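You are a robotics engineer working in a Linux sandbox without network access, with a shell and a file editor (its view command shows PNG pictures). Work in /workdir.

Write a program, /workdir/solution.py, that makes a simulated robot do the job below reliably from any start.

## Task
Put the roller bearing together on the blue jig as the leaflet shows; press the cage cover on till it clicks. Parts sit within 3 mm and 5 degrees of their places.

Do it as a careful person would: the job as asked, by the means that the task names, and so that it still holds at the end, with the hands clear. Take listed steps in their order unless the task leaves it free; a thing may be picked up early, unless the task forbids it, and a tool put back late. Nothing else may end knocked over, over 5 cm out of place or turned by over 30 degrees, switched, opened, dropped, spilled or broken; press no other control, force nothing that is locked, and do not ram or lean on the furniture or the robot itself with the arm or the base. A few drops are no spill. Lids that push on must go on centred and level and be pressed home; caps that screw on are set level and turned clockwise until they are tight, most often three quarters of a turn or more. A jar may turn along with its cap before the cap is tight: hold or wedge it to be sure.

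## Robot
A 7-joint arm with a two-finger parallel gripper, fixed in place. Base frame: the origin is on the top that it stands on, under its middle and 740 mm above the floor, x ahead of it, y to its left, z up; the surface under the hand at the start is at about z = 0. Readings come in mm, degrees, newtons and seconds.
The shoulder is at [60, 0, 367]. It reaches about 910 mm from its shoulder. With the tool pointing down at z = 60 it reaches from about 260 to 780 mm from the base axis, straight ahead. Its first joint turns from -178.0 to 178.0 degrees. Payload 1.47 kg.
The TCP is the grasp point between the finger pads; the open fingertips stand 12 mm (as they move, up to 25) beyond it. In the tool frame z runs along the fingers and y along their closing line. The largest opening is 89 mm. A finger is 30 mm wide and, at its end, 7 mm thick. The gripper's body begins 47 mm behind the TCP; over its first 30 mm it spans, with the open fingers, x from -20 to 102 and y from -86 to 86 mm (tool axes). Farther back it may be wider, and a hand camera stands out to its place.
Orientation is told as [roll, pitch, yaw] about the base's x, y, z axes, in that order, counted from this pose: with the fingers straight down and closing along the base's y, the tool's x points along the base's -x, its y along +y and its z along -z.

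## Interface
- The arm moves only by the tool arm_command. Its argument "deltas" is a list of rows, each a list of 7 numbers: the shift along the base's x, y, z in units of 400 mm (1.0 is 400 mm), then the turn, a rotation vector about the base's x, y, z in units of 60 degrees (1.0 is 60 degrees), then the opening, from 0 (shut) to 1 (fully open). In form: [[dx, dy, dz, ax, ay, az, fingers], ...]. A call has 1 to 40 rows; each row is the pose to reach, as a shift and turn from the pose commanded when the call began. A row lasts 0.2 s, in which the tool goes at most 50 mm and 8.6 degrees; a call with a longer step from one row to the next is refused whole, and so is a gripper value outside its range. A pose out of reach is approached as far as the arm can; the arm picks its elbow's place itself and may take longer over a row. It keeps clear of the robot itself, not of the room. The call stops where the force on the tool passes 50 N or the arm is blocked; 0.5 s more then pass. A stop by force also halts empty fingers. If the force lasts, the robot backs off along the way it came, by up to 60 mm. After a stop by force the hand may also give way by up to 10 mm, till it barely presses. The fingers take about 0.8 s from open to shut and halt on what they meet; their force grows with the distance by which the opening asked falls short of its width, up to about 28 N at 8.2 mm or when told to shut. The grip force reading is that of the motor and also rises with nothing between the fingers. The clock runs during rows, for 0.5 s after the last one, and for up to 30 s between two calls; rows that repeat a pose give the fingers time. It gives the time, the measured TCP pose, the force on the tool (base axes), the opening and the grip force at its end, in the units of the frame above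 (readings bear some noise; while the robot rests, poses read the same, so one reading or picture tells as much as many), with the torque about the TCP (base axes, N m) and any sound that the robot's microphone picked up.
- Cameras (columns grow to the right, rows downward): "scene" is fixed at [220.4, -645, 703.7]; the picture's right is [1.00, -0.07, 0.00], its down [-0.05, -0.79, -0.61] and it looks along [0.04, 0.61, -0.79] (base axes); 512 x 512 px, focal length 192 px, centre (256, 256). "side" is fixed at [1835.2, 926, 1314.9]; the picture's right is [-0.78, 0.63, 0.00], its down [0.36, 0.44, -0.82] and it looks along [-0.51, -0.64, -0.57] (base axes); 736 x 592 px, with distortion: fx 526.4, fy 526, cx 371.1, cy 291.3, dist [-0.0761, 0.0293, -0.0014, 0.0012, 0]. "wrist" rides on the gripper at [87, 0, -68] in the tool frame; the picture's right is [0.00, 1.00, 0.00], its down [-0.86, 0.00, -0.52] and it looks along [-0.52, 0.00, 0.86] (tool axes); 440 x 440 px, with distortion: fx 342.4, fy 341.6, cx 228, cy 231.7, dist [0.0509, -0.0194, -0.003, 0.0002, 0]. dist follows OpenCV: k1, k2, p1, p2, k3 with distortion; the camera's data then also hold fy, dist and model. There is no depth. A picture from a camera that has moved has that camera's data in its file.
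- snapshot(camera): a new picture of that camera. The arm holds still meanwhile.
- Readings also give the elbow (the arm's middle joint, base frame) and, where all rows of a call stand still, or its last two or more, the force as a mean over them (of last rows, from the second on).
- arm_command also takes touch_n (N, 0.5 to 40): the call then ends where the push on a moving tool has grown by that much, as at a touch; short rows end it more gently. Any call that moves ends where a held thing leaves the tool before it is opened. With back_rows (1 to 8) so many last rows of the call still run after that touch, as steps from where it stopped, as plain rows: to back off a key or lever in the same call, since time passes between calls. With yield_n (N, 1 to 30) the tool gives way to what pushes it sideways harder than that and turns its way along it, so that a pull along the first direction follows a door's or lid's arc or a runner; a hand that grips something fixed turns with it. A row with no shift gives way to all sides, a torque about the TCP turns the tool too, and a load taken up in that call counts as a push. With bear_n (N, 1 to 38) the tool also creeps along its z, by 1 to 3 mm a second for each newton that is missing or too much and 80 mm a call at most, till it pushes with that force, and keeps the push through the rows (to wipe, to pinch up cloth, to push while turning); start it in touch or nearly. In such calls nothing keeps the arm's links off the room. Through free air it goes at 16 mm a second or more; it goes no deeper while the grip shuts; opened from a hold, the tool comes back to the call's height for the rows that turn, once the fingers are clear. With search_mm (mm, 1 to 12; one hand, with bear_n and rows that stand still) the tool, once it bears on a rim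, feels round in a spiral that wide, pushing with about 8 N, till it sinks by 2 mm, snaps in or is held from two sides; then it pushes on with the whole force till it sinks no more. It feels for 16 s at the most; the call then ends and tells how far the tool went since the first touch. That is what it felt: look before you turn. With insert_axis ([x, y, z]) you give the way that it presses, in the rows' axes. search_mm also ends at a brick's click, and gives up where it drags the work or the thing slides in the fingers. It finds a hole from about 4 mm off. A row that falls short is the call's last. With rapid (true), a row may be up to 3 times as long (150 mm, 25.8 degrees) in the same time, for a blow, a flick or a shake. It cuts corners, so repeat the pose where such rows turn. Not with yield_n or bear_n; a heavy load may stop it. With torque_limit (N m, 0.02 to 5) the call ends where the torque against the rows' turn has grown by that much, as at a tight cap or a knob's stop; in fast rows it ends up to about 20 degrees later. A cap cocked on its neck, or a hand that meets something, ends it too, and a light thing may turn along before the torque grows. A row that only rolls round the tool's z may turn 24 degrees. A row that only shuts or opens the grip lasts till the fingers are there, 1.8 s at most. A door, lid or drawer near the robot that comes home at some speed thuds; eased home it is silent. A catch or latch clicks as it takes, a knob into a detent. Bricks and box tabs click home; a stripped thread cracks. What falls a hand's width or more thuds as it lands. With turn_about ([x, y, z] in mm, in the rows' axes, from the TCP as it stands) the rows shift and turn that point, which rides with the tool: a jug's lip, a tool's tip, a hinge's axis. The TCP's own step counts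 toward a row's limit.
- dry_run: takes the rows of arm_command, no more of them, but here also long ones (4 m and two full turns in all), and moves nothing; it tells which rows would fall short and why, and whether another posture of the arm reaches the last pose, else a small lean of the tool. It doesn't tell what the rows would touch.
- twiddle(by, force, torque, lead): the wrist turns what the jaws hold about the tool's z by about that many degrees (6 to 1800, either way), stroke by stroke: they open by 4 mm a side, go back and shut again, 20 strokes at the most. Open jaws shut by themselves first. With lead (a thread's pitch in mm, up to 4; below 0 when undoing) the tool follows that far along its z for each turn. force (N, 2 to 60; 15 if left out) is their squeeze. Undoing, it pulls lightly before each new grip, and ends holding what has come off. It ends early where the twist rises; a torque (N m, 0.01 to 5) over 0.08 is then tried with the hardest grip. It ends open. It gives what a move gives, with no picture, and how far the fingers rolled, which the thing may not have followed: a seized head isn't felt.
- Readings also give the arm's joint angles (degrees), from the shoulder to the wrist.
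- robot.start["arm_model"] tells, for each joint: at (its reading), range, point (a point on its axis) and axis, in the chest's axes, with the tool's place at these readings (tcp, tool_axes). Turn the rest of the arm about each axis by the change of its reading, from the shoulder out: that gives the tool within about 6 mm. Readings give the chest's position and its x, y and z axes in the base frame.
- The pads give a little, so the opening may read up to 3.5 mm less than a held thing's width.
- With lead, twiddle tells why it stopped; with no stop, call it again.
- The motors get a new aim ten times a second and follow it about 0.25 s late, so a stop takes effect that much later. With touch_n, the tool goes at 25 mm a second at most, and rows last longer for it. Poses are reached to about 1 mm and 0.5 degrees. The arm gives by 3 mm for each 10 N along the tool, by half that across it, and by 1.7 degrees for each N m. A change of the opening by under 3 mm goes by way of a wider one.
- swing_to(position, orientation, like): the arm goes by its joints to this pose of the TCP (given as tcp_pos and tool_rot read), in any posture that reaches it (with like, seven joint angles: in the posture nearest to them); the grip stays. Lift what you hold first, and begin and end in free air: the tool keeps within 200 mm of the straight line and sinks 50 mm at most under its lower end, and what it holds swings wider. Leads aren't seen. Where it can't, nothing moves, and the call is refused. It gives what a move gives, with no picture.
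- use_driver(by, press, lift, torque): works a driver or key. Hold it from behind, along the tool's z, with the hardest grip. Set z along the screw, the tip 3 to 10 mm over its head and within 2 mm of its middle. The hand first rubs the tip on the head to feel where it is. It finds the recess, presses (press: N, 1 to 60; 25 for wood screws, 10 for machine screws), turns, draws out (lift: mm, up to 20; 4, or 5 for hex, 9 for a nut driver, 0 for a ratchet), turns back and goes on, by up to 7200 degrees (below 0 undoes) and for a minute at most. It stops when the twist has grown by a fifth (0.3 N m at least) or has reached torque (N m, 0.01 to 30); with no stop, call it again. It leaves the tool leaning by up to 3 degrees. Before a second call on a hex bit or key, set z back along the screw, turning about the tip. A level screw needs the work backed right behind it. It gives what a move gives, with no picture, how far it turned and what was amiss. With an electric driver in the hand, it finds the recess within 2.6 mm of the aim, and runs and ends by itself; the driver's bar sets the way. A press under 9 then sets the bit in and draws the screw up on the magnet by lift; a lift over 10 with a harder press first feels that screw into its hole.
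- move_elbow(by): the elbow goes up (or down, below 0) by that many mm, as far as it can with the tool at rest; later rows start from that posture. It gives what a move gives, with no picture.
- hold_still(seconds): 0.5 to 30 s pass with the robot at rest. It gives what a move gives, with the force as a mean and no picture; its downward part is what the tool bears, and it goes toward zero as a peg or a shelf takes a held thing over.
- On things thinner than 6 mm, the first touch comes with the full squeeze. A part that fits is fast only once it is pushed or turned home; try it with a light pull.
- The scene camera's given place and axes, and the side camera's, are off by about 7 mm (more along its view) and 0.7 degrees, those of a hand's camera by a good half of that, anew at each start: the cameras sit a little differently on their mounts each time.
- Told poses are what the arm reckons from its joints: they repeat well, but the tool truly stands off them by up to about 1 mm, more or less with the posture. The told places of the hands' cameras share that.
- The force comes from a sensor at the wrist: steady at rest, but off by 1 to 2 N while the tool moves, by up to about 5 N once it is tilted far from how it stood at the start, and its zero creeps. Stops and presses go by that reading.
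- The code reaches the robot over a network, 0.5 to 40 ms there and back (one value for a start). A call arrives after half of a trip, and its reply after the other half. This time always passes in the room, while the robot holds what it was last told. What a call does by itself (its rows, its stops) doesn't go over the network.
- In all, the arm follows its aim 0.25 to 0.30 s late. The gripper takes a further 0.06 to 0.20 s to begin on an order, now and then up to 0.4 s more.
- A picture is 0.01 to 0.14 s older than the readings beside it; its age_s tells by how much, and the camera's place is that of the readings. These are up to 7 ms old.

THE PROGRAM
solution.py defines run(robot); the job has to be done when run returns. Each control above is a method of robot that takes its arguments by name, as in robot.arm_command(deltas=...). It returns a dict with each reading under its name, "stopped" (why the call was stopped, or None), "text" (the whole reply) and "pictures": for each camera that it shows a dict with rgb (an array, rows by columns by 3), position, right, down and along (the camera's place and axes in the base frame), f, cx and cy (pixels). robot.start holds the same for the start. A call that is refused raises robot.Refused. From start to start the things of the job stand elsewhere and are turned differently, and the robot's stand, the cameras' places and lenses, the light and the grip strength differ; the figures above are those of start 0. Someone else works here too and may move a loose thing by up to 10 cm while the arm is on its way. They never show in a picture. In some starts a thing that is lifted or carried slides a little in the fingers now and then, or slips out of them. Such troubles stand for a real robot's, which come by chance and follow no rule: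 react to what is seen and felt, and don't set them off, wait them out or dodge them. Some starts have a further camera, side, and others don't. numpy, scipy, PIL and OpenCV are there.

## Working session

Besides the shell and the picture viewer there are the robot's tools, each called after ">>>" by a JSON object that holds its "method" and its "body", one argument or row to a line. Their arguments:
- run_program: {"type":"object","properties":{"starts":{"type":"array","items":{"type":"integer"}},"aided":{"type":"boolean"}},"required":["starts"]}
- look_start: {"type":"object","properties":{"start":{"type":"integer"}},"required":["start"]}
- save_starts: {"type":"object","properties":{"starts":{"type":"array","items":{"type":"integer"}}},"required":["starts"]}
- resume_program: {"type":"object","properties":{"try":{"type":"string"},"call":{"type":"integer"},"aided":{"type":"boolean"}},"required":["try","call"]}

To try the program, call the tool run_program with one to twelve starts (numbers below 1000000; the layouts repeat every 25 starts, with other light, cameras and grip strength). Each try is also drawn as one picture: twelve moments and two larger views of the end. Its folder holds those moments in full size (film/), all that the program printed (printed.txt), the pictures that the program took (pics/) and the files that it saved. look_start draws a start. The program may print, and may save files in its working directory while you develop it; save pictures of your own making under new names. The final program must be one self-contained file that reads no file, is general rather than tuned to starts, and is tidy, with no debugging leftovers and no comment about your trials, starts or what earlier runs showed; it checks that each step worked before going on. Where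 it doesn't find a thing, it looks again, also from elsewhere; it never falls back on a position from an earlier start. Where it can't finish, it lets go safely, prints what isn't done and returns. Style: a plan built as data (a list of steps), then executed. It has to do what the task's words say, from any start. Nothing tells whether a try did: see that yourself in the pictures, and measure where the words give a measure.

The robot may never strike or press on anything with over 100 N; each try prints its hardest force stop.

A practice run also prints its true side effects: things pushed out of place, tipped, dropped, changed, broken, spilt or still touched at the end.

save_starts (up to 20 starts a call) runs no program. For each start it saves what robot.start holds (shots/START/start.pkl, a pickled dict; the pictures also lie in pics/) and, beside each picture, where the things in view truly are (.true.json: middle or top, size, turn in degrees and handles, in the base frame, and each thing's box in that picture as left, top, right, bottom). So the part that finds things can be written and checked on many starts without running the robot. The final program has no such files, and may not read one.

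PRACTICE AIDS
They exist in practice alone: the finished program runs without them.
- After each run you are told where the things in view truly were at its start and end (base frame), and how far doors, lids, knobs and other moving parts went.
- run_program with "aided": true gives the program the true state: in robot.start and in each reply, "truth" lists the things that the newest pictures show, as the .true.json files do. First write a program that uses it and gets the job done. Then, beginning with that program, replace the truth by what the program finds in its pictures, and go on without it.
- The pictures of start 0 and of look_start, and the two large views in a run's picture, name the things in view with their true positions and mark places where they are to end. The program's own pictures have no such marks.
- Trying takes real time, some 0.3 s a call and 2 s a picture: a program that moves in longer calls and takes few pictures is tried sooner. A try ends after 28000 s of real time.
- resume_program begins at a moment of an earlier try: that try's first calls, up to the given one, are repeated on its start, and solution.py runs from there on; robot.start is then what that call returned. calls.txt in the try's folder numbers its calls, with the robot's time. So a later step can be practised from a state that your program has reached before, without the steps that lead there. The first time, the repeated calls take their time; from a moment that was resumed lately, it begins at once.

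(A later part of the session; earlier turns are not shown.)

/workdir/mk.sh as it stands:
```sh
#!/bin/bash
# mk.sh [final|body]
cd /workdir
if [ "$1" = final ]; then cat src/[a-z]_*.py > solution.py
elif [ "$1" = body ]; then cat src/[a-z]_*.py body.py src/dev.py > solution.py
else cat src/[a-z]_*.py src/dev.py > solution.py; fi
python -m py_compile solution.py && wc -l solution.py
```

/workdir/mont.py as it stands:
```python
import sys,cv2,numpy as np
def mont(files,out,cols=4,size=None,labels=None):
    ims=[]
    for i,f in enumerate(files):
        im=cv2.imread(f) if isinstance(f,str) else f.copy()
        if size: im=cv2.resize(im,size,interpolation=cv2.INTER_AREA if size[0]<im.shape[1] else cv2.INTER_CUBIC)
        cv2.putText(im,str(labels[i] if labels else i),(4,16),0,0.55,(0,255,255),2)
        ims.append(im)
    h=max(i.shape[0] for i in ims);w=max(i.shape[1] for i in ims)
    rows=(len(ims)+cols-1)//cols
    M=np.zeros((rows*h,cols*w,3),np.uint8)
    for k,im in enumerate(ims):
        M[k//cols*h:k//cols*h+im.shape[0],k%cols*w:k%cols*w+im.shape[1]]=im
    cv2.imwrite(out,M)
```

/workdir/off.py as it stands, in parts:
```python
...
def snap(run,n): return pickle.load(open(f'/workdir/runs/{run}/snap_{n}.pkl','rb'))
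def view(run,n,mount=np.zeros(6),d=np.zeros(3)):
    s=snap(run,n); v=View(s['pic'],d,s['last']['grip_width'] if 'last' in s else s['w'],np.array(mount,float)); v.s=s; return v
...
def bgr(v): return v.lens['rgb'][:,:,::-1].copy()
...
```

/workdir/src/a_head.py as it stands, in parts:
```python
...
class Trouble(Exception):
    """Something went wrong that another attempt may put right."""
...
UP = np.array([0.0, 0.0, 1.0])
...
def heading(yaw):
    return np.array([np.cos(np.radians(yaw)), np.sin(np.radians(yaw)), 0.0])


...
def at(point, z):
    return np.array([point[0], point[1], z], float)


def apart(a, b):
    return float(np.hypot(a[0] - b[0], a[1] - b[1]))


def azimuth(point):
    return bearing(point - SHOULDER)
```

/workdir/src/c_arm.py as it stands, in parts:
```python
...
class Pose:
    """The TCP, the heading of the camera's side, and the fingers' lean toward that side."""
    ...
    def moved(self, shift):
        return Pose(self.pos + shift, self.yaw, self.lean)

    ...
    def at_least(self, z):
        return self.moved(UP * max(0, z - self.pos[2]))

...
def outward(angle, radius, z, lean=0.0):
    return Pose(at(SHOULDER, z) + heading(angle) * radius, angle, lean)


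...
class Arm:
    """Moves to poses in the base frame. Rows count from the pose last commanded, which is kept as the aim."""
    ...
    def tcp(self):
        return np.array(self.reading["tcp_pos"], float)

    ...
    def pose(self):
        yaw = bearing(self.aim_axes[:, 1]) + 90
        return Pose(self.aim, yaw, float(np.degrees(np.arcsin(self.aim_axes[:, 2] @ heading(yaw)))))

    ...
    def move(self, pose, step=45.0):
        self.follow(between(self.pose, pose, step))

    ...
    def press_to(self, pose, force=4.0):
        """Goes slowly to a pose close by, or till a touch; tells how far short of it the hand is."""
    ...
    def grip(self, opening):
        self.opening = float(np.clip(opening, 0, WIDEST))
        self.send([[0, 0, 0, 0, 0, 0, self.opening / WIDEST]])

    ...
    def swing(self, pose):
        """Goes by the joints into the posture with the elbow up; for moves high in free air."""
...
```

```bash
cd /workdir; cat > lg.sh <<'E'
#!/bin/bash
# lg.sh run [pattern to drop]
grep -v '^$' runs/$1/printed.txt | grep -v '^  #' | grep -vE "${2:-^zzz}" | cut -c1-${3:-170}
E
chmod +x lg.sh; ./lg.sh 017_start0; for r in 1 6 17 3 5; do echo "--- $r"; ./lg.sh 017_start$r '^   |^=='; done
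```

```text
== look over the table
== measure the jig
== find the parts
== lay the flat steel ring over the post
   pin flat steel ring [-0.26  0.01 -0.07] 23.3 1.0 1.0
   free flat steel ring [-0.39  0.26 -0.14] [-0.1  0. ] 0.0 0.9
   hold flat steel ring [-0.5   0.28 -0.  ] 0.0 0.95
   short -0.3
   seated flat steel ring [0.38 0.18 0.  ] 0.93 [-0.9  0.1  0.3  0.4 -5.9  0. ] 0.84
== set the cage round it
   pin pronged cage [0.22 0.22 0.49] 22.3 0.98 0.93
   free pronged cage [-0.33  0.24  0.48] [-0.2 -0.2] 0.2 0.84
   hold pronged cage [ 0.14  0.25 -0.  ] 0.1 0.76
   short -0.0
   seated pronged cage [ 1.04  0.2  -0.21] 0.95 [ 0.7  0.2 -0.9 -0.3 -0.3 -0.1] 0.89
== stand roller 1 in a pocket
   pin roller [-0.11 -0.1   0.02] 21.3 1.0 1.0
   felt -0.1
   hold roller [-0.4   0.12 -0.  ] 0.0 1.0
   cage [ 1.25  0.17 -0.09] 0.84
   short 0.3
   cage [ 0.99  0.05 -0.1 ] 0.91
== stand roller 2 in a pocket
   pin roller [-0.33  0.33 -0.5 ] 17.3 1.0 1.0
   felt 0.1
   hold roller [-0.56  0.15  0.  ] 0.0 1.0
   cage [ 1.3  -0.17 -0.21] 0.86
   short -0.1
   cage [ 1.35 -0.07 -0.29] 0.91
== stand roller 3 in a pocket
   pin roller [-0.78 -0.37 -0.99] 17.3 1.0 1.0
   felt 0.0
   hold roller [0.01 0.18 0.  ] 0.0 1.0
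   cage [ 1.39  0.3  -0.31] 0.83
   short 0.1
   cage [0.92 0.36 0.02] 0.85
== stand roller 4 in a pocket
   pin roller [-0.9  -0.78 -1.34] 17.3 1.0 1.0
   felt 0.0
   hold roller [-0.26  0.28  0.  ] 0.0 1.0
   cage [0.91 0.22 0.01] 0.91
   short -0.2
   cage [ 1.    0.45 -0.3 ] 0.89
== stand roller 5 in a pocket
   pin roller [-0.58 -0.65 -0.97] 17.3 1.0 1.0
   felt -0.2
   hold roller [-0.13  0.07 -0.  ] 0.0 1.0
   cage [ 0.94  0.5  -0.24] 0.83
   short 0.2
   cage [ 0.02  0.69 -0.28] 0.89
== stand roller 6 in a pocket
   pin roller [0.29 0.19 1.38] 17.3 1.0 1.0
   pin roller [-1.22 -0.83 -1.65] 17.3 1.0 1.0
   felt 0.0
   hold roller [ 0.23  0.13 -0.  ] 0.0 1.0
   cage [ 0.13  0.39 -0.34] 0.89
   short 0.0
   cage [-0.18  0.34  0.09] 0.91
== stand roller 7 in a pocket
   pin roller [0.67 0.22 1.64] 17.3 1.0 1.0
   pin roller [-0.55 -0.42 -0.75] 17.3 1.0 1.0
   felt 0.1
   hold roller [0.07 0.19 0.  ] 0.0 1.0
   cage [-0.36  0.38 -0.38] 0.71
   short 0.1
   cage [-0.04 -0.02 -0.  ] 0.87
== stand roller 8 in a pocket
   pin roller [-0.05  0.01 -0.06] 17.3 1.0 1.0
   pin roller [-0.89 -0.64 -1.2 ] 17.3 1.0 1.0
   felt -0.2
   hold roller [-0.    0.12 -0.  ] 0.0 1.0
   cage [-0.15 -0.6   0.07] 0.82
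   short 0.1
   cage [-0.35 -0.29  0.02] 0.94
== lower the inner ring between the rollers
   pin ribbed inner ring [-0.51  0.19 -0.51] 22.3 0.99 0.98
   free ribbed inner ring [ 0.25  0.22 -0.97] [0.2 0.2] 0.0 0.93
   hold ribbed inner ring [-0.48  0.16 -0.  ] 0.0 0.86
   short -0.2
   seated ribbed inner ring [-0.24 -0.18  0.  ] 0.92 [ 0.4 -0.2  1.8 -0.   0.5  0. ] 0.93
== press the cage cover on till it clicks
   pin cage cover [0.55 0.18 0.76] 23.3 0.81 0.71
   pin cage cover [0.62 0.16 1.01] 5.3 0.83 0.82
   free cage cover [-0.11  0.38  0.36] [-0.8  0.2] 0.0 0.8
   hold cage cover [0.1 0.3 0. ] 0.0 0.78
   short 0.3
   seated cage cover [-0.9  -0.39  0.  ] 0.75 [-1.3 -0.6 -1.9  1.  -0.6  0. ] 0.95
== lower the outer ring over the rollers
   pin large outer ring [ 0.33 -0.39  0.76] 27.3 1.0 0.91
   free large outer ring [-0.88  1.03  1.38] [-0.8  0.2] 0.0 0.75
   hold large outer ring [-0.25  0.71  0.  ] 0.0 0.77
   short -0.32
   seated large outer ring [ 0.37 -1.34  0.  ] 0.74 [ 0.8 -1.2  0.2 -0.2  0.8  0. ] 0.75
== take the hand away
The bearing is assembled.
cpu 32.2
--- 1
press the cage cover on till it clicks: no cage cover is to be found
press the cage cover on till it clicks: no cage cover is to be found
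press the cage cover on till it clicks: no cage cover is to be found
Not done: press the cage cover on till it clicks; lower the outer ring over the rollers; take the hand away
cpu 48.4
--- 6
stand roller 2 in a pocket: the arm stopped on its way: stopped in row 11: the held thing left the tool; the commanded pose is now the measured one
stand roller 2 in a pocket: the arm stopped on its way: stopped in row 2: the held thing left the tool; the commanded pose is now the measured one
stand roller 2 in a pocket: the arm stopped on its way: stopped in row 14: the held thing left the tool; the commanded pose is now the measured one
Not done: stand roller 2 in a pocket; stand roller 3 in a pocket; stand roller 4 in a pocket; stand roller 5 in a pocket; stand roller 6 in a pocket; stand roller 7 in a 
cpu 26.5
--- 17
lower the outer ring over the rollers: the large outer ring isn't in its place
lower the outer ring over the rollers: no large outer ring is to be found
lower the outer ring over the rollers: no large outer ring is to be found
Not done: lower the outer ring over the rollers; take the hand away
cpu 42.1
--- 3
The bearing is assembled.
cpu 33.2
--- 5
The bearing is assembled.
cpu 32.3
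```

View /workdir/runs/017_start0/film.png

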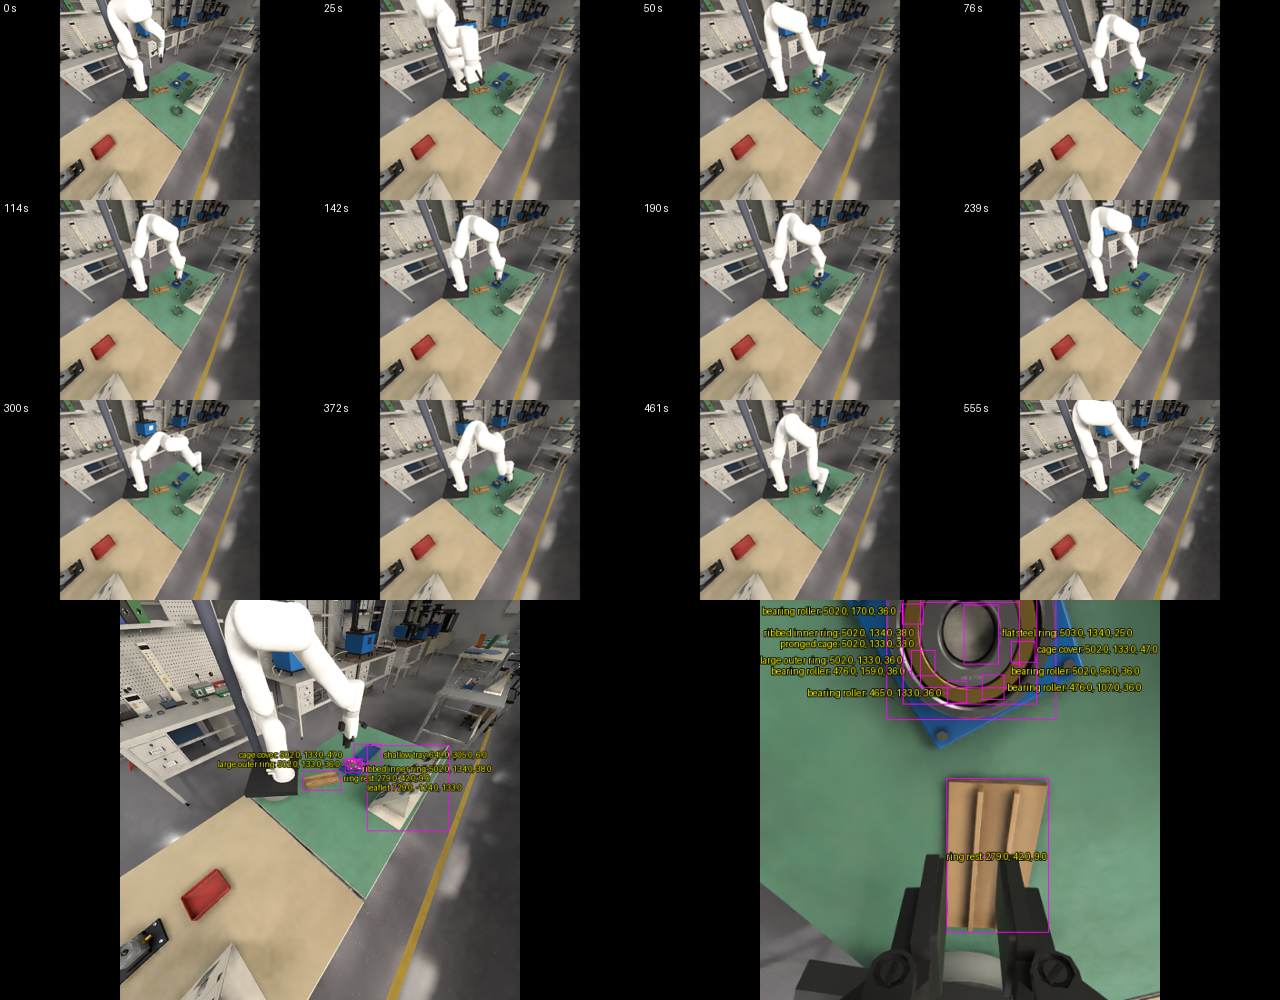

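```bash
cd /workdir; grep -v '^$' runs/017_start6/printed.txt | awk '/== stand roller 2 /,/cpu/' | grep -v dry | cut -c1-200; ./lg.sh 017_start6 | head -24
```

```text
== stand roller 2 in a pocket
  #158 move_ 0 {'by': 150} t183.2 [449.9 220.7 157.8] [-0.2 0.3 -89.8] F[-0.3 0.3 -0.1] w24.1 g0.0 J[13 13 16 133 -6 35 -57]  {'out of reach approached as far as the arm can': 'row 1'}
  #159 arm_c 1  t184.1 [449.8 220.7 157.8] [-0.2 0.3 -89.8] F[-0.3 0.2 0.0] w30.1 g0.0 J[13 13 16 133 -6 35 -57]  {'mean force': [-0.27 0.23 0.0]}
  #162 arm_c 10  t187.2 [357.2 147.0 141.4] [-0.1 0.1 -149.8] F[-0.1 0.2 0.0] w30.1 g0.0 J[14 -3 13 157 2 26 -5]  
  #163 snap 44
  #164 arm_c 5  t188.7 [356.9 146.2 64.2] [-0.1 0.1 -149.7] F[-0.2 0.1 0.0] w30.1 g0.2 J[16 15 7 156 -11 9 4]  
  #165 snap 45
   pin roller [0.03 0.03 0.16] 18.1 1.0 1.0
  #166 arm_c 5  t190.3 [357.3 146.4 45.7] [-0.1 0.1 -149.8] F[-0.2 0.3 -0.1] w30.1 g0.1 J[19 19 4 155 -13 6 6]  
  #167 arm_c 4  t191.6 [357.0 146.7 46.7] [-0.1 0.1 -149.8] F[-0.3 0.3 0.0] w30.1 g0.0 J[19 19 4 155 -13 6 6]  
  #168 arm_c 4  t192.9 [356.1 146.8 46.3] [-0.1 0.1 -150.2] F[-0.3 0.3 -0.1] w30.1 g0.1 J[19 19 4 155 -13 6 6]  
  #169 arm_c 5 {'touch_n': 4.0} t194.5 [356.4 146.8 35.4] [-0.1 0.1 -150.2] F[-0.3 0.2 -0.1] w30.1 g0.1 J[21 22 2 155 -14 4 7]  
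  #170 arm_c 1  t195.6 [356.4 146.8 35.5] [-0.1 0.1 -150.2] F[-0.4 0.2 0.2] w17.5 g27.9 J[21 22 2 155 -14 4 7]  {'mean force': [-0.3 0.23 0.12]}
  #171 arm_c 6  t197.3 [356.0 146.8 89.4] [-0.1 0.0 -150.2] F[-0.3 0.3 -0.4] w17.5 g28.0 J[13 9 12 157 -6 14 1]  
  #173 arm_c 12  t199.9 [432.2 239.6 91.1] [-0.2 -0.1 148.9] F[-0.3 0.7 -0.1] w0.0 g21.7 J[32 22 1 135 0 24 64] stopped in row 11: the held thing left the tool; the commanded pose is 
stand roller 2 in a pocket: the arm stopped on its way: stopped in row 11: the held thing left the tool; the commanded pose is now the measured one
  #174 arm_c 1  t201.5 [431.7 238.8 90.4] [-0.1 -0.1 148.9] F[-0.4 0.4 -0.3] w88.9 g0.0 J[32 22 1 135 0 24 64]  {'mean force': [-0.36 0.3 -0.17]}
  #176 arm_c 11  t204.2 [398.6 217.3 300.5] [0.0 30.9 -147.1] F[-0.2 -0.4 -0.6] w88.9 g0.1 J[46 -29 -16 161 -20 17 14]  
  #177 snap 46
  #178 move_ 0 {'by': 150} t205.5 [398.6 217.2 300.1] [0.0 30.8 -147.2] F[-0.3 -0.4 -0.5] w88.9 g0.0 J[46 -29 -16 161 -20 17 14]  {'out of reach approached as far as the arm can': 'row 1'}
  #179 arm_c 1  t206.8 [398.6 217.2 300.0] [0.0 30.8 -147.2] F[-0.2 -0.5 -0.8] w30.1 g0.1 J[46 -29 -16 161 -20 17 14]  {'mean force': [-0.24 -0.41 -0.67]}
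  #182 arm_c 9  t209.8 [519.1 373.2 141.1] [0.0 0.0 -105.0] F[0.0 0.4 -0.3] w30.1 g0.1 J[62 40 -27 97 23 49 -50]  
  #183 snap 47
  #184 arm_c 5  t211.4 [520.8 374.9 63.8] [0.0 0.0 -105.1] F[-0.4 0.4 -0.1] w30.1 g0.0 J[58 49 -22 95 26 41 -52]  
  #185 snap 48
   pin roller [-0.12 -0.41 -0.39] 18.1 1.0 1.0
  #186 arm_c 5  t212.9 [520.1 375.5 46.1] [0.0 0.0 -105.1] F[-0.3 0.3 -0.2] w30.1 g0.0 J[58 51 -21 95 26 39 -52]  
  #187 arm_c 5 {'touch_n': 4.0} t214.4 [520.4 374.7 35.2] [-0.1 0.0 -105.1] F[-0.3 0.4 -0.2] w30.1 g0.1 J[57 52 -21 94 27 38 -52]  
  #188 arm_c 1  t215.6 [520.3 374.6 35.0] [-0.1 0.0 -105.1] F[-0.3 0.4 0.0] w17.5 g27.8 J[57 52 -21 94 27 38 -52]  {'mean force': [-0.29 0.35 -0.06]}
  #189 arm_c 6  t217.3 [520.0 374.3 89.0] [-0.1 0.0 -105.1] F[-0.1 0.4 -0.2] w0.0 g22.0 J[60 46 -24 96 25 43 -52]  
  #191 arm_c 18  t218.1 [519.5 374.3 88.7] [-0.1 0.0 -105.3] F[-0.3 0.3 0.0] w0.0 g22.2 J[60 46 -24 96 25 43 -51] stopped in row 2: the held thing left the tool; the commanded pose is  
stand roller 2 in a pocket: the arm stopped on its way: stopped in row 2: the held thing left the tool; the commanded pose is now the measured one
  #192 arm_c 1  t219.6 [519.5 374.1 88.5] [-0.1 0.0 -105.3] F[-0.4 0.3 -0.1] w88.9 g0.0 J[60 46 -24 96 25 43 -51]  {'mean force': [-0.38 0.31 -0.07]}
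  #194 arm_c 8  t221.7 [488.9 349.2 300.6] [0.1 31.2 -140.8] F[-0.2 -0.6 -0.9] w88.9 g0.0 J[79 2 -40 133 5 14 -4]  
  #195 snap 49
  #196 move_ 0 {'by': 150} t223.0 [489.1 349.4 300.4] [0.1 31.2 -140.8] F[-0.4 -0.4 -0.7] w88.9 g0.0 J[79 2 -40 133 5 14 -4]  {'out of reach approached as far as the arm can': 'row 1'}
  #197 arm_c 1  t224.3 [489.1 349.4 300.4] [0.1 31.2 -140.8] F[-0.4 -0.4 -0.8] w30.1 g0.1 J[79 2 -40 133 5 14 -4]  {'mean force': [-0.34 -0.45 -0.74]}
  #200 arm_c 8  t227.0 [332.8 365.0 141.4] [0.1 0.0 -134.8] F[-0.2 0.3 0.0] w30.1 g0.1 J[85 18 -31 131 17 34 -4]  
  #201 snap 50
  #202 arm_c 5  t228.6 [332.2 364.0 64.3] [0.1 0.0 -134.9] F[-0.4 0.3 -0.1] w30.1 g0.1 J[79 30 -23 130 28 24 -12]  
  #203 snap 51
   pin roller [-0.26 -0.19 -0.32] 18.1 1.0 1.0
  #204 arm_c 5  t230.1 [331.3 364.1 45.9] [0.1 0.0 -134.9] F[-0.4 0.3 0.0] w30.1 g0.1 J[77 33 -20 129 30 22 -14]  
  #205 arm_c 5 {'touch_n': 4.0} t231.7 [331.2 364.2 36.0] [0.1 0.1 -134.9] F[-0.3 0.3 -0.1] w30.1 g0.0 J[76 35 -19 129 31 21 -15]  
  #206 arm_c 1  t232.8 [331.2 364.2 36.1] [0.1 0.0 -134.9] F[-0.3 0.2 0.2] w17.1 g27.7 J[76 35 -19 129 31 21 -15]  {'mean force': [-0.34 0.28 0.07]}
  #207 arm_c 7  t234.7 [331.1 364.3 89.9] [0.1 0.0 -134.8] F[-0.3 0.3 -0.5] w17.1 g28.0 J[81 26 -25 131 24 27 -9]  
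  #209 arm_c 14  t238.4 [450.3 260.3 93.0] [-0.1 -0.1 135.1] F[-0.5 0.3 0.0] w0.0 g23.0 J[79 35 -44 126 43 35 48] stopped in row 14: the held thing left the tool; the commanded pose is 
stand roller 2 in a pocket: the arm stopped on its way: stopped in row 14: the held thing left the tool; the commanded pose is now the measured one
Not done: stand roller 2 in a pocket; stand roller 3 in a pocket; stand roller 4 in a pocket; stand roller 5 in a pocket; stand roller 6 in a pocket; stand roller 7 in a pocket; stand roller 8 in a po
cpu 26.5
== look over the table
== measure the jig
== find the parts
== lay the flat steel ring over the post
   pin flat steel ring [-0.26 -0.03 -0.04] 24.1 0.99 0.99
   free flat steel ring [0.18 0.18 0.31] [0.5 0.1] 0.0 0.87
   hold flat steel ring [ 0.55 -0.04 -0.  ] 0.0 0.87
   short 0.2
   seated flat steel ring [-0.36  0.09  0.  ] 0.97 [-0.8 -0.6  0.   3.3 -2.1  0. ] 0.88
== set the cage round it
   pin pronged cage [0.33 0.38 0.79] 23.1 0.91 0.83
   free pronged cage [-1.32 -0.01  1.02] [-0.1 -0.2] 0.0 0.93
   hold pronged cage [-0.19 -0.04  0.  ] -0.0 0.83
   short -0.2
   seated pronged cage [0.66 0.61 0.16] 0.95 [ 0.4  0.6 -1.  -0.5 -0.5  0.2] 0.92
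== stand roller 1 in a pocket
   pin roller [0.25 0.47 0.92] 22.1 1.0 1.0
   felt -0.1
   hold roller [ 0.03 -0.09 -0.  ] 0.0 1.0
   cage [1.16 0.63 0.07] 0.8
   short 0.2
   cage [ 0.51  0.34 -0.21] 0.94
== stand roller 2 in a pocket
   pin roller [0.03 0.03 0.16] 18.1 1.0 1.0
```

```bash
cd /workdir; ./lg.sh 017_start1 | awk '/== press the/,/cpu/' | head -12; ./lg.sh 017_start17 | awk '/== lower the inner/,/cpu/';  for r in 3 5; do ./lg.sh 017_start$r | awk '/== lower the inner/,/cpu/'; done; for r in 0 1 3 5 17; do ./lg.sh 017_start$r | grep -E "felt" | awk '{printf "%s ",$2}'; echo;  ./lg.sh 017_start$r | grep -E "short" | awk '{printf "%s ",$2}'; echo; done
```

```text
== press the cage cover on till it clicks
   pin cage cover [0.86 0.15 1.68] 24.2 0.82 0.36
   pin cage cover [0.42 0.05 1.1 ] 24.2 0.73 0.41
   pin cage cover [0.52 0.05 1.33] 24.2 0.8 0.4
   pin cage cover [ 0.68 -0.33  1.51] 24.2 0.82 0.44
   pin cage cover [0.37 0.06 1.1 ] 24.2 0.74 0.43
   pin cage cover [0.82 0.15 1.52] 24.2 0.84 0.4
   pin cage cover [0.6  0.15 1.27] 24.2 0.77 0.38
   pin cage cover [ 0.64 -0.29  1.6 ] 24.2 0.84 0.39
press the cage cover on till it clicks: no cage cover is to be found
   pin cage cover [0.64 0.17 1.31] 24.2 0.77 0.4
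   pin cage cover [0.75 0.14 1.46] 24.2 0.76 0.4
== lower the inner ring between the rollers
   pin ribbed inner ring [-0.44  0.03  0.  ] 22.7 0.96 0.83
   free ribbed inner ring [ 0.6  -0.06 -0.62] [ 0.1 -0.2] 0.0 0.93
   hold ribbed inner ring [ 0.08 -0.18  0.  ] 0.0 0.87
   short 0.3
   seated ribbed inner ring [ 0.77 -0.16  0.  ] 0.85 [ 0.2 -0.1 -1.7  0.1  0.3  0. ] 0.86
== press the cage cover on till it clicks
   pin cage cover [0.34 0.2  1.94] 23.7 0.66 0.67
   pin cage cover [1.2  0.47 1.68] 5.7 0.88 0.47
   pin cage cover [0.7  0.13 1.44] 5.7 0.85 0.38
   pin cage cover [0.7  0.07 1.4 ] 5.7 0.83 0.47
   pin cage cover [0.8  0.14 1.57] 5.7 0.86 0.4
   pin cage cover [0.71 0.2  1.36] 5.7 0.84 0.51
   free cage cover [ 0.17  0.23 -0.14] [0.4 0.2] 0.0 0.72
   hold cage cover [0.01 0.16 0.  ] 0.0 0.71
   short 0.3
   seated cage cover [-0.05 -0.2   0.  ] 0.7 [-0.2 -0.3 -1.7  1.5  0.5  0. ] 0.84
== lower the outer ring over the rollers
   pin large outer ring [-0.2   0.02 -0.55] 27.7 0.93 0.93
   free large outer ring [0.62 0.06 2.25] [-2.8 -1.6] 0.0 0.84
   hold large outer ring [ 1.84  1.03 -0.01] 0.0 0.73
   short -0.12
   seated large outer ring [-0.12  0.61  0.  ] 0.47 [ 0.5  0.6  0.5 -0.   0.8  0. ] 0.44
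lower the outer ring over the rollers: the large outer ring isn't in its place
lower the outer ring over the rollers: no large outer ring is to be found
lower the outer ring over the rollers: no large outer ring is to be found
Not done: lower the outer ring over the rollers; take the hand away
cpu 42.1
== lower the inner ring between the rollers
   pin ribbed inner ring [-0.16  0.04 -0.19] 22.5 0.97 0.94
   free ribbed inner ring [ 0.67 -0.32 -0.62] [0.  0.2] 0.0 0.89
   hold ribbed inner ring [ 0.04 -0.3   0.  ] 0.0 0.92
   short 0.2
   seated ribbed inner ring [ 0.3  -0.56  0.  ] 0.95 [ 0.4 -0.5  2.   2.7 -0.7  0. ] 0.93
== press the cage cover on till it clicks
   pin cage cover [ 1.5  -0.14  2.17] 23.5 0.81 0.51
   free cage cover [-1.46 -0.22  1.85] [-0.3 -1.2] 0.0 0.58
   hold cage cover [ 0.08 -0.31  0.  ] 0.0 0.82
   short 0.4
   seated cage cover [-0.33 -1.04  0.  ] 0.75 [-0.5 -0.9 -1.6 -0.9 -0.5  0. ] 0.94
== lower the outer ring over the rollers
   pin large outer ring [ 0.09  0.65 -0.38] 27.5 0.94 0.92
   free large outer ring [ 0.96 -0.29 -0.05] [-0.5 -1.3] 0.0 0.76
   hold large outer ring [1.13 0.15 0.  ] 0.0 0.76
   short -0.09
   seated large outer ring [-0.06 -1.34  0.  ] 0.56 [ 0.5 -0.6  0.3 -1.2  0.8  0. ] 0.66
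== take the hand away
The bearing is assembled.
cpu 33.2
== lower the inner ring between the rollers
   pin ribbed inner ring [-0.21 -0.15 -0.21] 22.3 0.99 0.98
   free ribbed inner ring [ 0.19  0.04 -0.42] [-0.1 -0.4] 0.0 0.89
   hold ribbed inner ring [0.01 0.11 0.  ] 0.0 0.83
   short 0.2
   seated ribbed inner ring [ 0.22 -0.03  0.  ] 0.95 [ 0.7  0.5  3.9  3.2 -2.   0. ] 0.95
== press the cage cover on till it clicks
   pin cage cover [0.45 0.16 1.69] 23.3 0.75 0.53
   pin cage cover [0.72 0.25 1.31] 5.3 0.86 0.52
   free cage cover [-0.98  0.45  0.72] [-0.1 -0.6] 0.0 0.61
   hold cage cover [-0.37  0.39  0.  ] 0.0 0.56
   short 0.1
   seated cage cover [-0.13 -0.19  0.  ] 0.85 [-0.4 -0.1 -1.3 -0.6  0.1  0. ] 0.9
== lower the outer ring over the rollers
   pin large outer ring [-0.33  0.47 -0.33] 27.3 0.96 0.86
   pin large outer ring [-0.19 -0.15  0.23] 27.3 1.0 0.9
   free large outer ring [ 0.11 -0.11  1.2 ] [ 1.6 -1.1] 0.0 0.79
   hold large outer ring [ 0.73 -0.63 -0.  ] 0.0 0.69
   short -0.31
   seated large outer ring [ 0.85 -1.02  0.  ] 0.67 [ 0.6 -0.8  1.9  0.5 -1.6  0. ] 0.52
== take the hand away
The bearing is assembled.
cpu 32.3
-0.1 0.1 0.0 0.0 -0.2 0.0 0.1 -0.2 
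-0.3 -0.0 0.3 -0.1 0.1 -0.2 0.2 0.0 0.1 0.1 -0.2 0.3 -0.32 
0.3 -0.0 0.3 -0.5 0.2 -0.2 0.4 -0.1 
-0.4 0.4 6.2 0.2 0.1 0.3 -0.0 -0.1 0.1 -0.2 6.5 0.1 0.2 
0.0 -0.1 0.3 0.3 -0.0 0.0 -0.1 -0.1 
-0.1 0.1 0.0 -0.1 -0.1 0.1 -0.1 0.2 -0.2 5.3 0.1 0.2 0.4 -0.09 
-0.1 -0.1 0.1 0.0 0.1 0.2 -0.1 0.1 
0.0 0.1 -0.1 -0.0 0.1 0.0 0.0 -0.1 -0.0 -0.0 0.2 0.1 -0.31 
0.1 0.1 0.1 0.0 0.1 0.2 -0.2 0.3 
0.3 -0.0 -0.0 -0.0 0.1 0.2 0.2 -0.1 0.2 -0.1 0.3 0.3 -0.12 
```

```bash
cd /workdir; python - <<'E'
from off import *
ims=[bgr(view('017_start6',n)) for n in (46,49)]
ims=[cv2.resize(i,None,fx=1.7,fy=1.7,interpolation=cv2.INTER_CUBIC) for i in ims]
mont(ims,'v/a.png',2)
for n in (46,49): print([(t['centre'],{k:v for k,v in t.items() if k not in ('name','centre','box')}) for t in snap('017_start6',n)['truth'] if 'roller' in t['name']])
E
ls runs/017_start6/film
```

```text
[([173.0, 395.0, 9.0], {'size': [18.0, 18.0, 17.0], 'yaw': 94.0, 'tilt': 0, 'foot_top_z': [0.0, 17.0]}), ([441.0, 169.0, 9.0], {'size': [18.0, 18.0, 17.0], 'yaw': 25.0, 'tilt': 180, 'foot_top_z': [0.0, 17.0]}), ([131.0, 389.0, 9.0], {'size': [18.0, 18.0, 17.0], 'yaw': 135.0, 'tilt': 0, 'foot_top_z': [0.0, 17.0]}), ([544.0, 150.0, 9.0], {'size': [18.0, 18.0, 17.0], 'yaw': 156.0, 'tilt': 0, 'foot_top_z': [0.0, 17.0]}), ([488.0, 260.0, 36.0], {'size': [18.0, 18.0, 17.0], 'yaw': 15.0, 'tilt': 0, 'foot_top_z': [27.0, 44.0]}), ([521.0, 374.0, 9.0], {'size': [18.0, 18.0, 17.0], 'yaw': -84.0, 'tilt': 0, 'foot_top_z': [0.0, 17.0]}), ([332.0, 364.0, 9.0], {'size': [18.0, 18.0, 17.0], 'yaw': -27.0, 'tilt': 0, 'foot_top_z': [0.0, 17.0]}), ([74.0, 261.0, 9.0], {'size': [18.0, 18.0, 17.0], 'yaw': 39.0, 'tilt': 0, 'foot_top_z': [0.0, 17.0]})]
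[([173.0, 395.0, 9.0], {'size': [18.0, 18.0, 17.0], 'yaw': 94.0, 'tilt': 0, 'foot_top_z': [0.0, 17.0]}), ([441.0, 169.0, 9.0], {'size': [18.0, 18.0, 17.0], 'yaw': 25.0, 'tilt': 180, 'foot_top_z': [0.0, 17.0]}), ([131.0, 389.0, 9.0], {'size': [18.0, 18.0, 17.0], 'yaw': 135.0, 'tilt': 0, 'foot_top_z': [0.0, 17.0]}), ([544.0, 150.0, 9.0], {'size': [18.0, 18.0, 17.0], 'yaw': 156.0, 'tilt': 0, 'foot_top_z': [0.0, 17.0]}), ([488.0, 260.0, 36.0], {'size': [18.0, 18.0, 17.0], 'yaw': 15.0, 'tilt': 0, 'foot_top_z': [27.0, 44.0]}), ([507.0, 384.0, 9.0], {'size': [18.0, 18.0, 17.0], 'yaw': -90.0, 'tilt': 0, 'foot_top_z': [0.0, 17.0]}), ([332.0, 364.0, 9.0], {'size': [18.0, 18.0, 17.0], 'yaw': -27.0, 'tilt': 0, 'foot_top_z': [0.0, 17.0]}), ([74.0, 261.0, 9.0], {'size': [18.0, 18.0, 17.0], 'yaw': 39.0, 'tilt': 0, 'foot_top_z': [0.0, 17.0]})]
00_0s.png
01_19s.png
02_31s.png
03_50s.png
04_68s.png
05_80s.png
06_117s.png
07_131s.png
08_155s.png
09_183s.png
10_204s.png
11_238s.png
```

View /workdir/v/a.png

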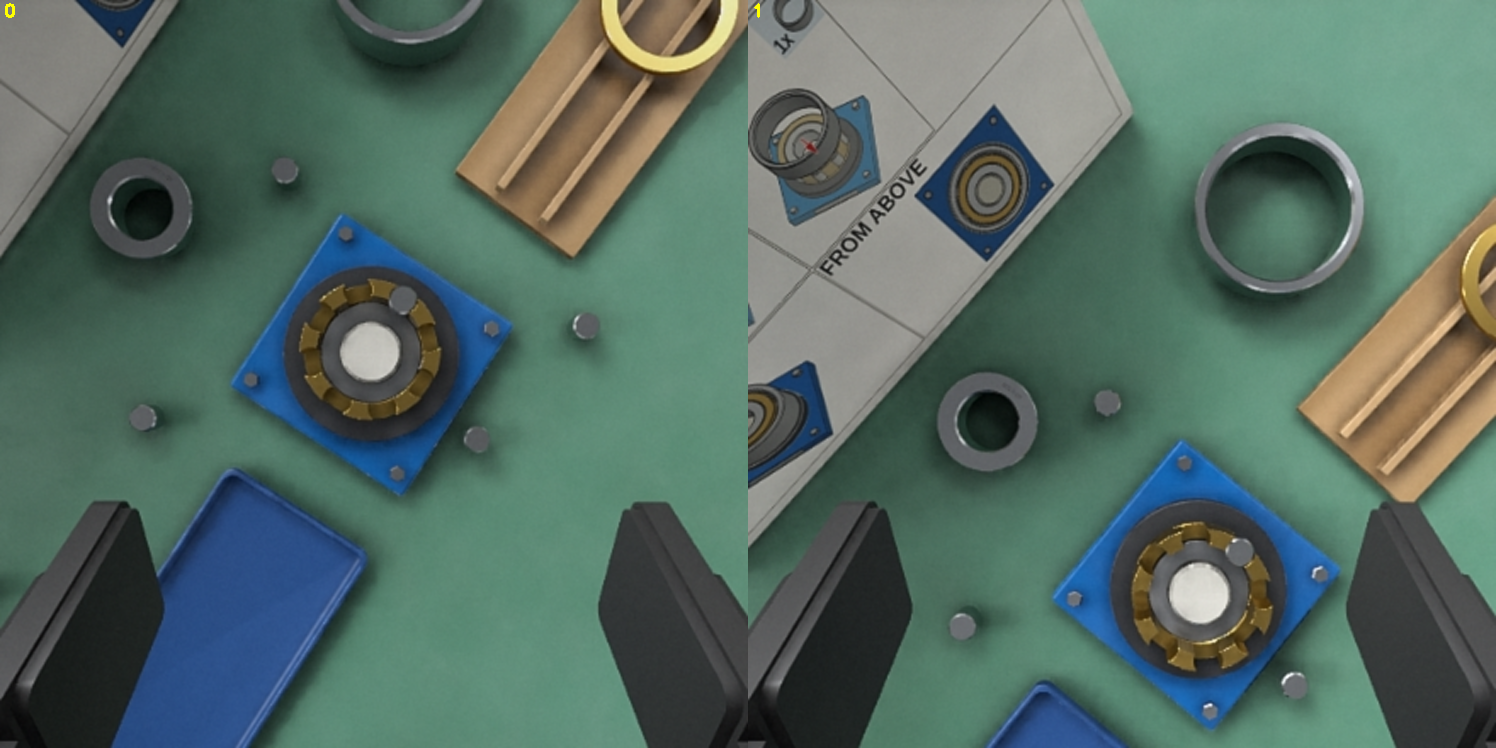

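```bash
cd /workdir; cat > body.py <<'E'
def _body(robot):
    a=Arm(robot); a.move(a.pose.at_least(420),20)
    a.swing(outward(25,400,350)); a.grip(30)
    P=np.array([356.,146.,0])
    def roller(near):
        r=robot.snapshot(camera='wrist')
        T=[t for t in r['truth'] if 'roller' in t['name']]
        return min(T,key=lambda t:apart(t['centre'],near)) if T else None
    for k,depth in enumerate((15,15,15,15,15,15,7.5,7.5,7.5,7.5,7.5,7.5)):
        yaw=azimuth(P)
        a.grip(30); a.move(Pose(at(P,160),yaw)); t=roller(P)
        if t is None or t['tilt'] not in (0,180):
            print('X lost',t); P=np.array([(544.,150,0),(332.,364,0),(521.,374,0)][k%3]); continue
        P=at(t['centre'],0)
        g=Pose(at(P,18-depth+25),yaw); a.move(g.moved(UP*25)); a.press_to(g); a.grip(0)
        t0=a.reading['t']; print('X grasp',k,depth,t0,a.width)
        try:
            a.move(g.moved(UP*55),12)
            for i in range(5):
                t=roller(a.tcp); print('X  ',round(a.reading['t']-t0,1),(t['centre']-a.tcp).round(1),t['tilt'],a.width)
                a.move(g.moved(UP*55+heading(-90)*80*(i%2==0)*(i<4)),20)
            a.move(g.moved(UP*14),12); a.press_to(g.moved(-UP*1)); print('X  down',round(a.tcp[2]-g.pos[2],1))
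        except Trouble as e:
            print('X  slip',round(a.reading['t']-t0,1),a.tcp)
        a.grip(30); a.move(a.pose.at_least(120),20)
E
./mk.sh body
```

```text
1228 solution.py
```

>>> {"method": "run_program", "body": {
  "starts": [6],
  "aided": true
}}

```text
start 6: the program ran to its end; ended at 265 s after 247 calls; force stops 0; side effects: none; picture: runs/018_start6/film.png
truly, at the start (base frame, mm): flat steel ring middle [628.0, 228.0, 21.0], turned -4.0 degrees; pronged cage middle [252.0, 364.0, 11.0], turned 0.0 degrees; ribbed inner ring middle [448.0, 436.0, 11.0], turned 91.0 degrees; large outer ring middle [676.0, 377.0, 14.0], turned 20.0 degrees; bearing roller middle [173.0, 395.0, 9.0], turned 94.0 degrees; bearing roller middle [356.0, 146.0, 9.0], turned 140.0 degrees; bearing roller middle [131.0, 389.0, 9.0], turned 135.0 degrees; bearing roller middle [544.0, 150.0, 9.0], turned 156.0 degrees; bearing roller middle [188.0, 254.0, 13.0], turned -15.0 degrees; bearing roller middle [521.0, 374.0, 9.0], turned -84.0 degrees; bearing roller middle [332.0, 364.0, 9.0], turned -27.0 degrees; bearing roller middle [74.0, 261.0, 9.0], turned 39.0 degrees; cage cover middle [742.0, 221.0, 20.0], turned -4.0 degrees; shallow tray middle [225.0, 243.0, 6.0], turned 0.0 degrees
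truly, at the end (base frame, mm): flat steel ring middle [628.0, 228.0, 21.0], turned -4.0 degrees; pronged cage middle [252.0, 364.0, 11.0], turned 0.0 degrees; ribbed inner ring middle [448.0, 436.0, 11.0], turned 91.0 degrees; large outer ring middle [676.0, 377.0, 14.0], turned 20.0 degrees; bearing roller middle [173.0, 395.0, 9.0], turned 94.0 degrees; bearing roller middle [356.0, 77.0, 9.0], turned 149.0 degrees; bearing roller middle [131.0, 389.0, 9.0], turned 135.0 degrees; bearing roller middle [544.0, 150.0, 9.0], turned 156.0 degrees; bearing roller middle [188.0, 254.0, 13.0], turned -15.0 degrees; bearing roller middle [521.0, 374.0, 9.0], turned -84.0 degrees; bearing roller middle [332.0, 364.0, 9.0], turned -27.0 degrees; bearing roller middle [74.0, 261.0, 9.0], turned 39.0 degrees; cage cover middle [742.0, 221.0, 20.0], turned -4.0 degrees; shallow tray middle [225.0, 243.0, 6.0], turned 0.0 degrees; ring rest middle [693.0, 224.0, 9.0], turned -4.0 degrees
```

```bash
cd /workdir; ./lg.sh 018_start6
```

```text
X grasp 0 15 15.9 17.5
X   1.7 [  1.1  -0.6 -19.9] 0 17.5
X   3.3 [  0.9   0.2 -19.7] 0 17.5
X   4.8 [  0.6  -0.1 -19.5] 0 17.5
X   6.4 [  0.2   0.1 -19.9] 0 17.5
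X   7.9 [  1.2  -0.5 -19.8] 0 17.5
X  down 0.3
X grasp 1 15 37.7 17.5
X   1.8 [  0.2  -0.9 -19. ] 0 17.5
X   3.3 [  0.1  -0.3 -19.9] 0 17.5
X   4.8 [  0.3  -0.9 -19.8] 0 17.5
X   6.4 [ -0.2  -1.1 -19.5] 0 17.5
X   7.9 [  0.   -0.7 -19.5] 0 17.5
X  down 0.1
X grasp 2 15 59.8 17.1
X   1.7 [  0.3  -0.3 -19. ] 0 17.1
X   3.3 [  1.   -0.3 -18.9] 0 17.1
X   4.8 [  0.3  -0.5 -22.1] 0 17.1
X   6.4 [  0.2  -0.4 -21.9] 0 17.1
X   7.9 [  1.1   0.1 -21.8] 0 17.1
X  down 2.4
X grasp 3 15 81.5 17.1
X   1.8 [  0.9  -0.1 -22. ] 0 17.1
X   3.3 [  0.7   0.2 -22. ] 0 17.1
X   4.9 [  1.2  -0.4 -22.4] 0 17.1
X   6.4 [  0.6  -0.5 -21.6] 0 17.1
X   8.0 [  0.5  -0.3 -21.8] 0 17.1
X  down 2.5
X grasp 4 15 103.5 17.1
X   1.7 [  1.5  -0.3 -19. ] 0 17.1
X   3.3 [  1.2  -0.3 -18.9] 0 17.1
X   4.8 [  1.5   0.5 -18.9] 0 17.1
X   6.3 [  0.4  -0.4 -19.1] 0 17.1
X   7.9 [  0.8  -0.5 -19.1] 0 17.1
X  down -0.2
X grasp 5 15 125.7 17.1
X   1.7 [  1.    0.2 -19.6] 0 17.1
X   3.2 [  0.5  -0.2 -19.2] 0 17.1
X   4.8 [  0.9  -0.3 -18.9] 0 17.1
X   6.3 [  0.1  -0.4 -19.6] 0 17.1
X   7.9 [  0.4  -0.5 -19.1] 0 17.1
X  down -0.5
X grasp 6 7.5 147.6 17.1
X   1.7 [  1.   -0.5 -27.3] 0 17.1
X   3.3 [  1.   -0.6 -26.6] 0 17.1
X   4.8 [  1.   -0.1 -27.5] 0 17.1
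X   6.4 [  0.6   0.1 -27.7] 0 17.1
X   7.9 [  0.3  -0.8 -27.3] 0 17.1
X  down 0.3
X grasp 7 7.5 169.7 17.1
X   1.8 [  1.3  -0.2 -27.4] 0 17.1
X   3.3 [  1.5   0.7 -27.1] 0 17.1
X   4.9 [  1.4   0.1 -26.7] 0 17.1
X   6.4 [  0.7   0.3 -27.3] 0 17.1
X   7.9 [  1.3  -0.2 -26.9] 0 17.1
X  down 0.0
X grasp 8 7.5 191.9 17.1
X   1.8 [ -0.1  -0.4 -26.6] 0 17.1
X   3.3 [ -1.6  11.6 -81.5] 0 0.0
X  slip 4.2 [357.   71.2  90.1]
X grasp 9 7.5 205.4 17.1
X   1.7 [  1.4   0.4 -26.8] 0 17.1
X   3.3 [  0.5   0.3 -26.9] 0 17.1
X   4.8 [  0.5   0.3 -27.8] 0 17.1
X   6.4 [  0.8  -0.1 -27.2] 0 17.1
X   7.9 [  0.9   0.4 -27.2] 0 17.1
X  down 2.0
X grasp 10 7.5 227.6 17.5
X   1.7 [  1.3   0.2 -27.2] 0 17.5
X   3.2 [  1.9   0.4 -27.5] 0 17.5
X   4.8 [  1.9   0.6 -27.1] 0 17.5
X   6.3 [  1.8  -0.1 -27.4] 0 17.5
X   7.9 [  2.1   0.6 -27.1] 0 17.5
X  down 0.1
X grasp 11 7.5 249.6 17.5
X   1.7 [  0.7   0.5 -26.6] 0 17.5
X   3.2 [  0.7   0.  -27. ] 0 17.5
X   4.8 [  0.9   0.5 -26.8] 0 17.5
X   6.3 [  0.6   0.2 -27.1] 0 17.5
X   7.9 [  0.6  -0.3 -27.3] 0 17.5
X  down 0.1
cpu 0.8
```

```bash
cd /workdir; cat > body.py <<'E'
def _body(robot):
    a=Arm(robot); a.move(a.pose.at_least(420),20)
    a.swing(outward(25,400,350)); a.grip(30)
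    spots=[np.array(p) for p in [(356.,146.,0),(544.,150,0),(332.,364,0),(521.,374,0),(173.,395,0)]]
    P=spots.pop(0); known=False; out={15.5:[],7.5:[]}
    def roller(near):
        r=robot.snapshot(camera='wrist')
        T=[t for t in r['truth'] if 'roller' in t['name']]
        return min(T,key=lambda t:apart(t['centre'],near)) if T else None
    for k in range(44):
        depth=(15.5,7.5)[k%2]
        yaw=azimuth(P)
        if not known:
            a.grip(30); a.move(a.pose.at_least(120),20); a.move(Pose(at(P,160),yaw)); t=roller(P)
            if t is None or t['tilt'] not in (0,180) or apart(t['centre'],P)>60 or apart(t['centre'],(450,260))<110:
                print('X lost',t and (t['centre'],t['tilt']))
                if not spots: break
                P=spots.pop(0); continue
            P=at(t['centre'],0); known=True; a.move(Pose(at(P,60),yaw))
        g=Pose(at(P,18-depth+25),yaw); a.move(g,8); a.grip(0)
        t0=a.reading['t']
        try:
            a.move(g.moved(UP*55),12)
            for i in range(4):
                if a.width<10: raise Trouble()
                a.move(g.moved(UP*55+heading(yaw+180)*30*(i%2==0)),8)
            a.move(g.moved(UP*14),12)
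            if a.width<10: raise Trouble()
            a.press_to(g.moved(-UP*1)); out[depth].append(round(float(a.tcp[2]-g.pos[2]),1))
            if a.width<10: raise Trouble()
        except Trouble as e:
            out[depth].append(f'SLIP@{a.reading["t"]-t0:.1f}'); known=False; P=at(a.tcp,0)
        a.grip(30)
        if k%8==7: known=False
    print('X',out)
E
./mk.sh body
```

```text
1238 solution.py
```

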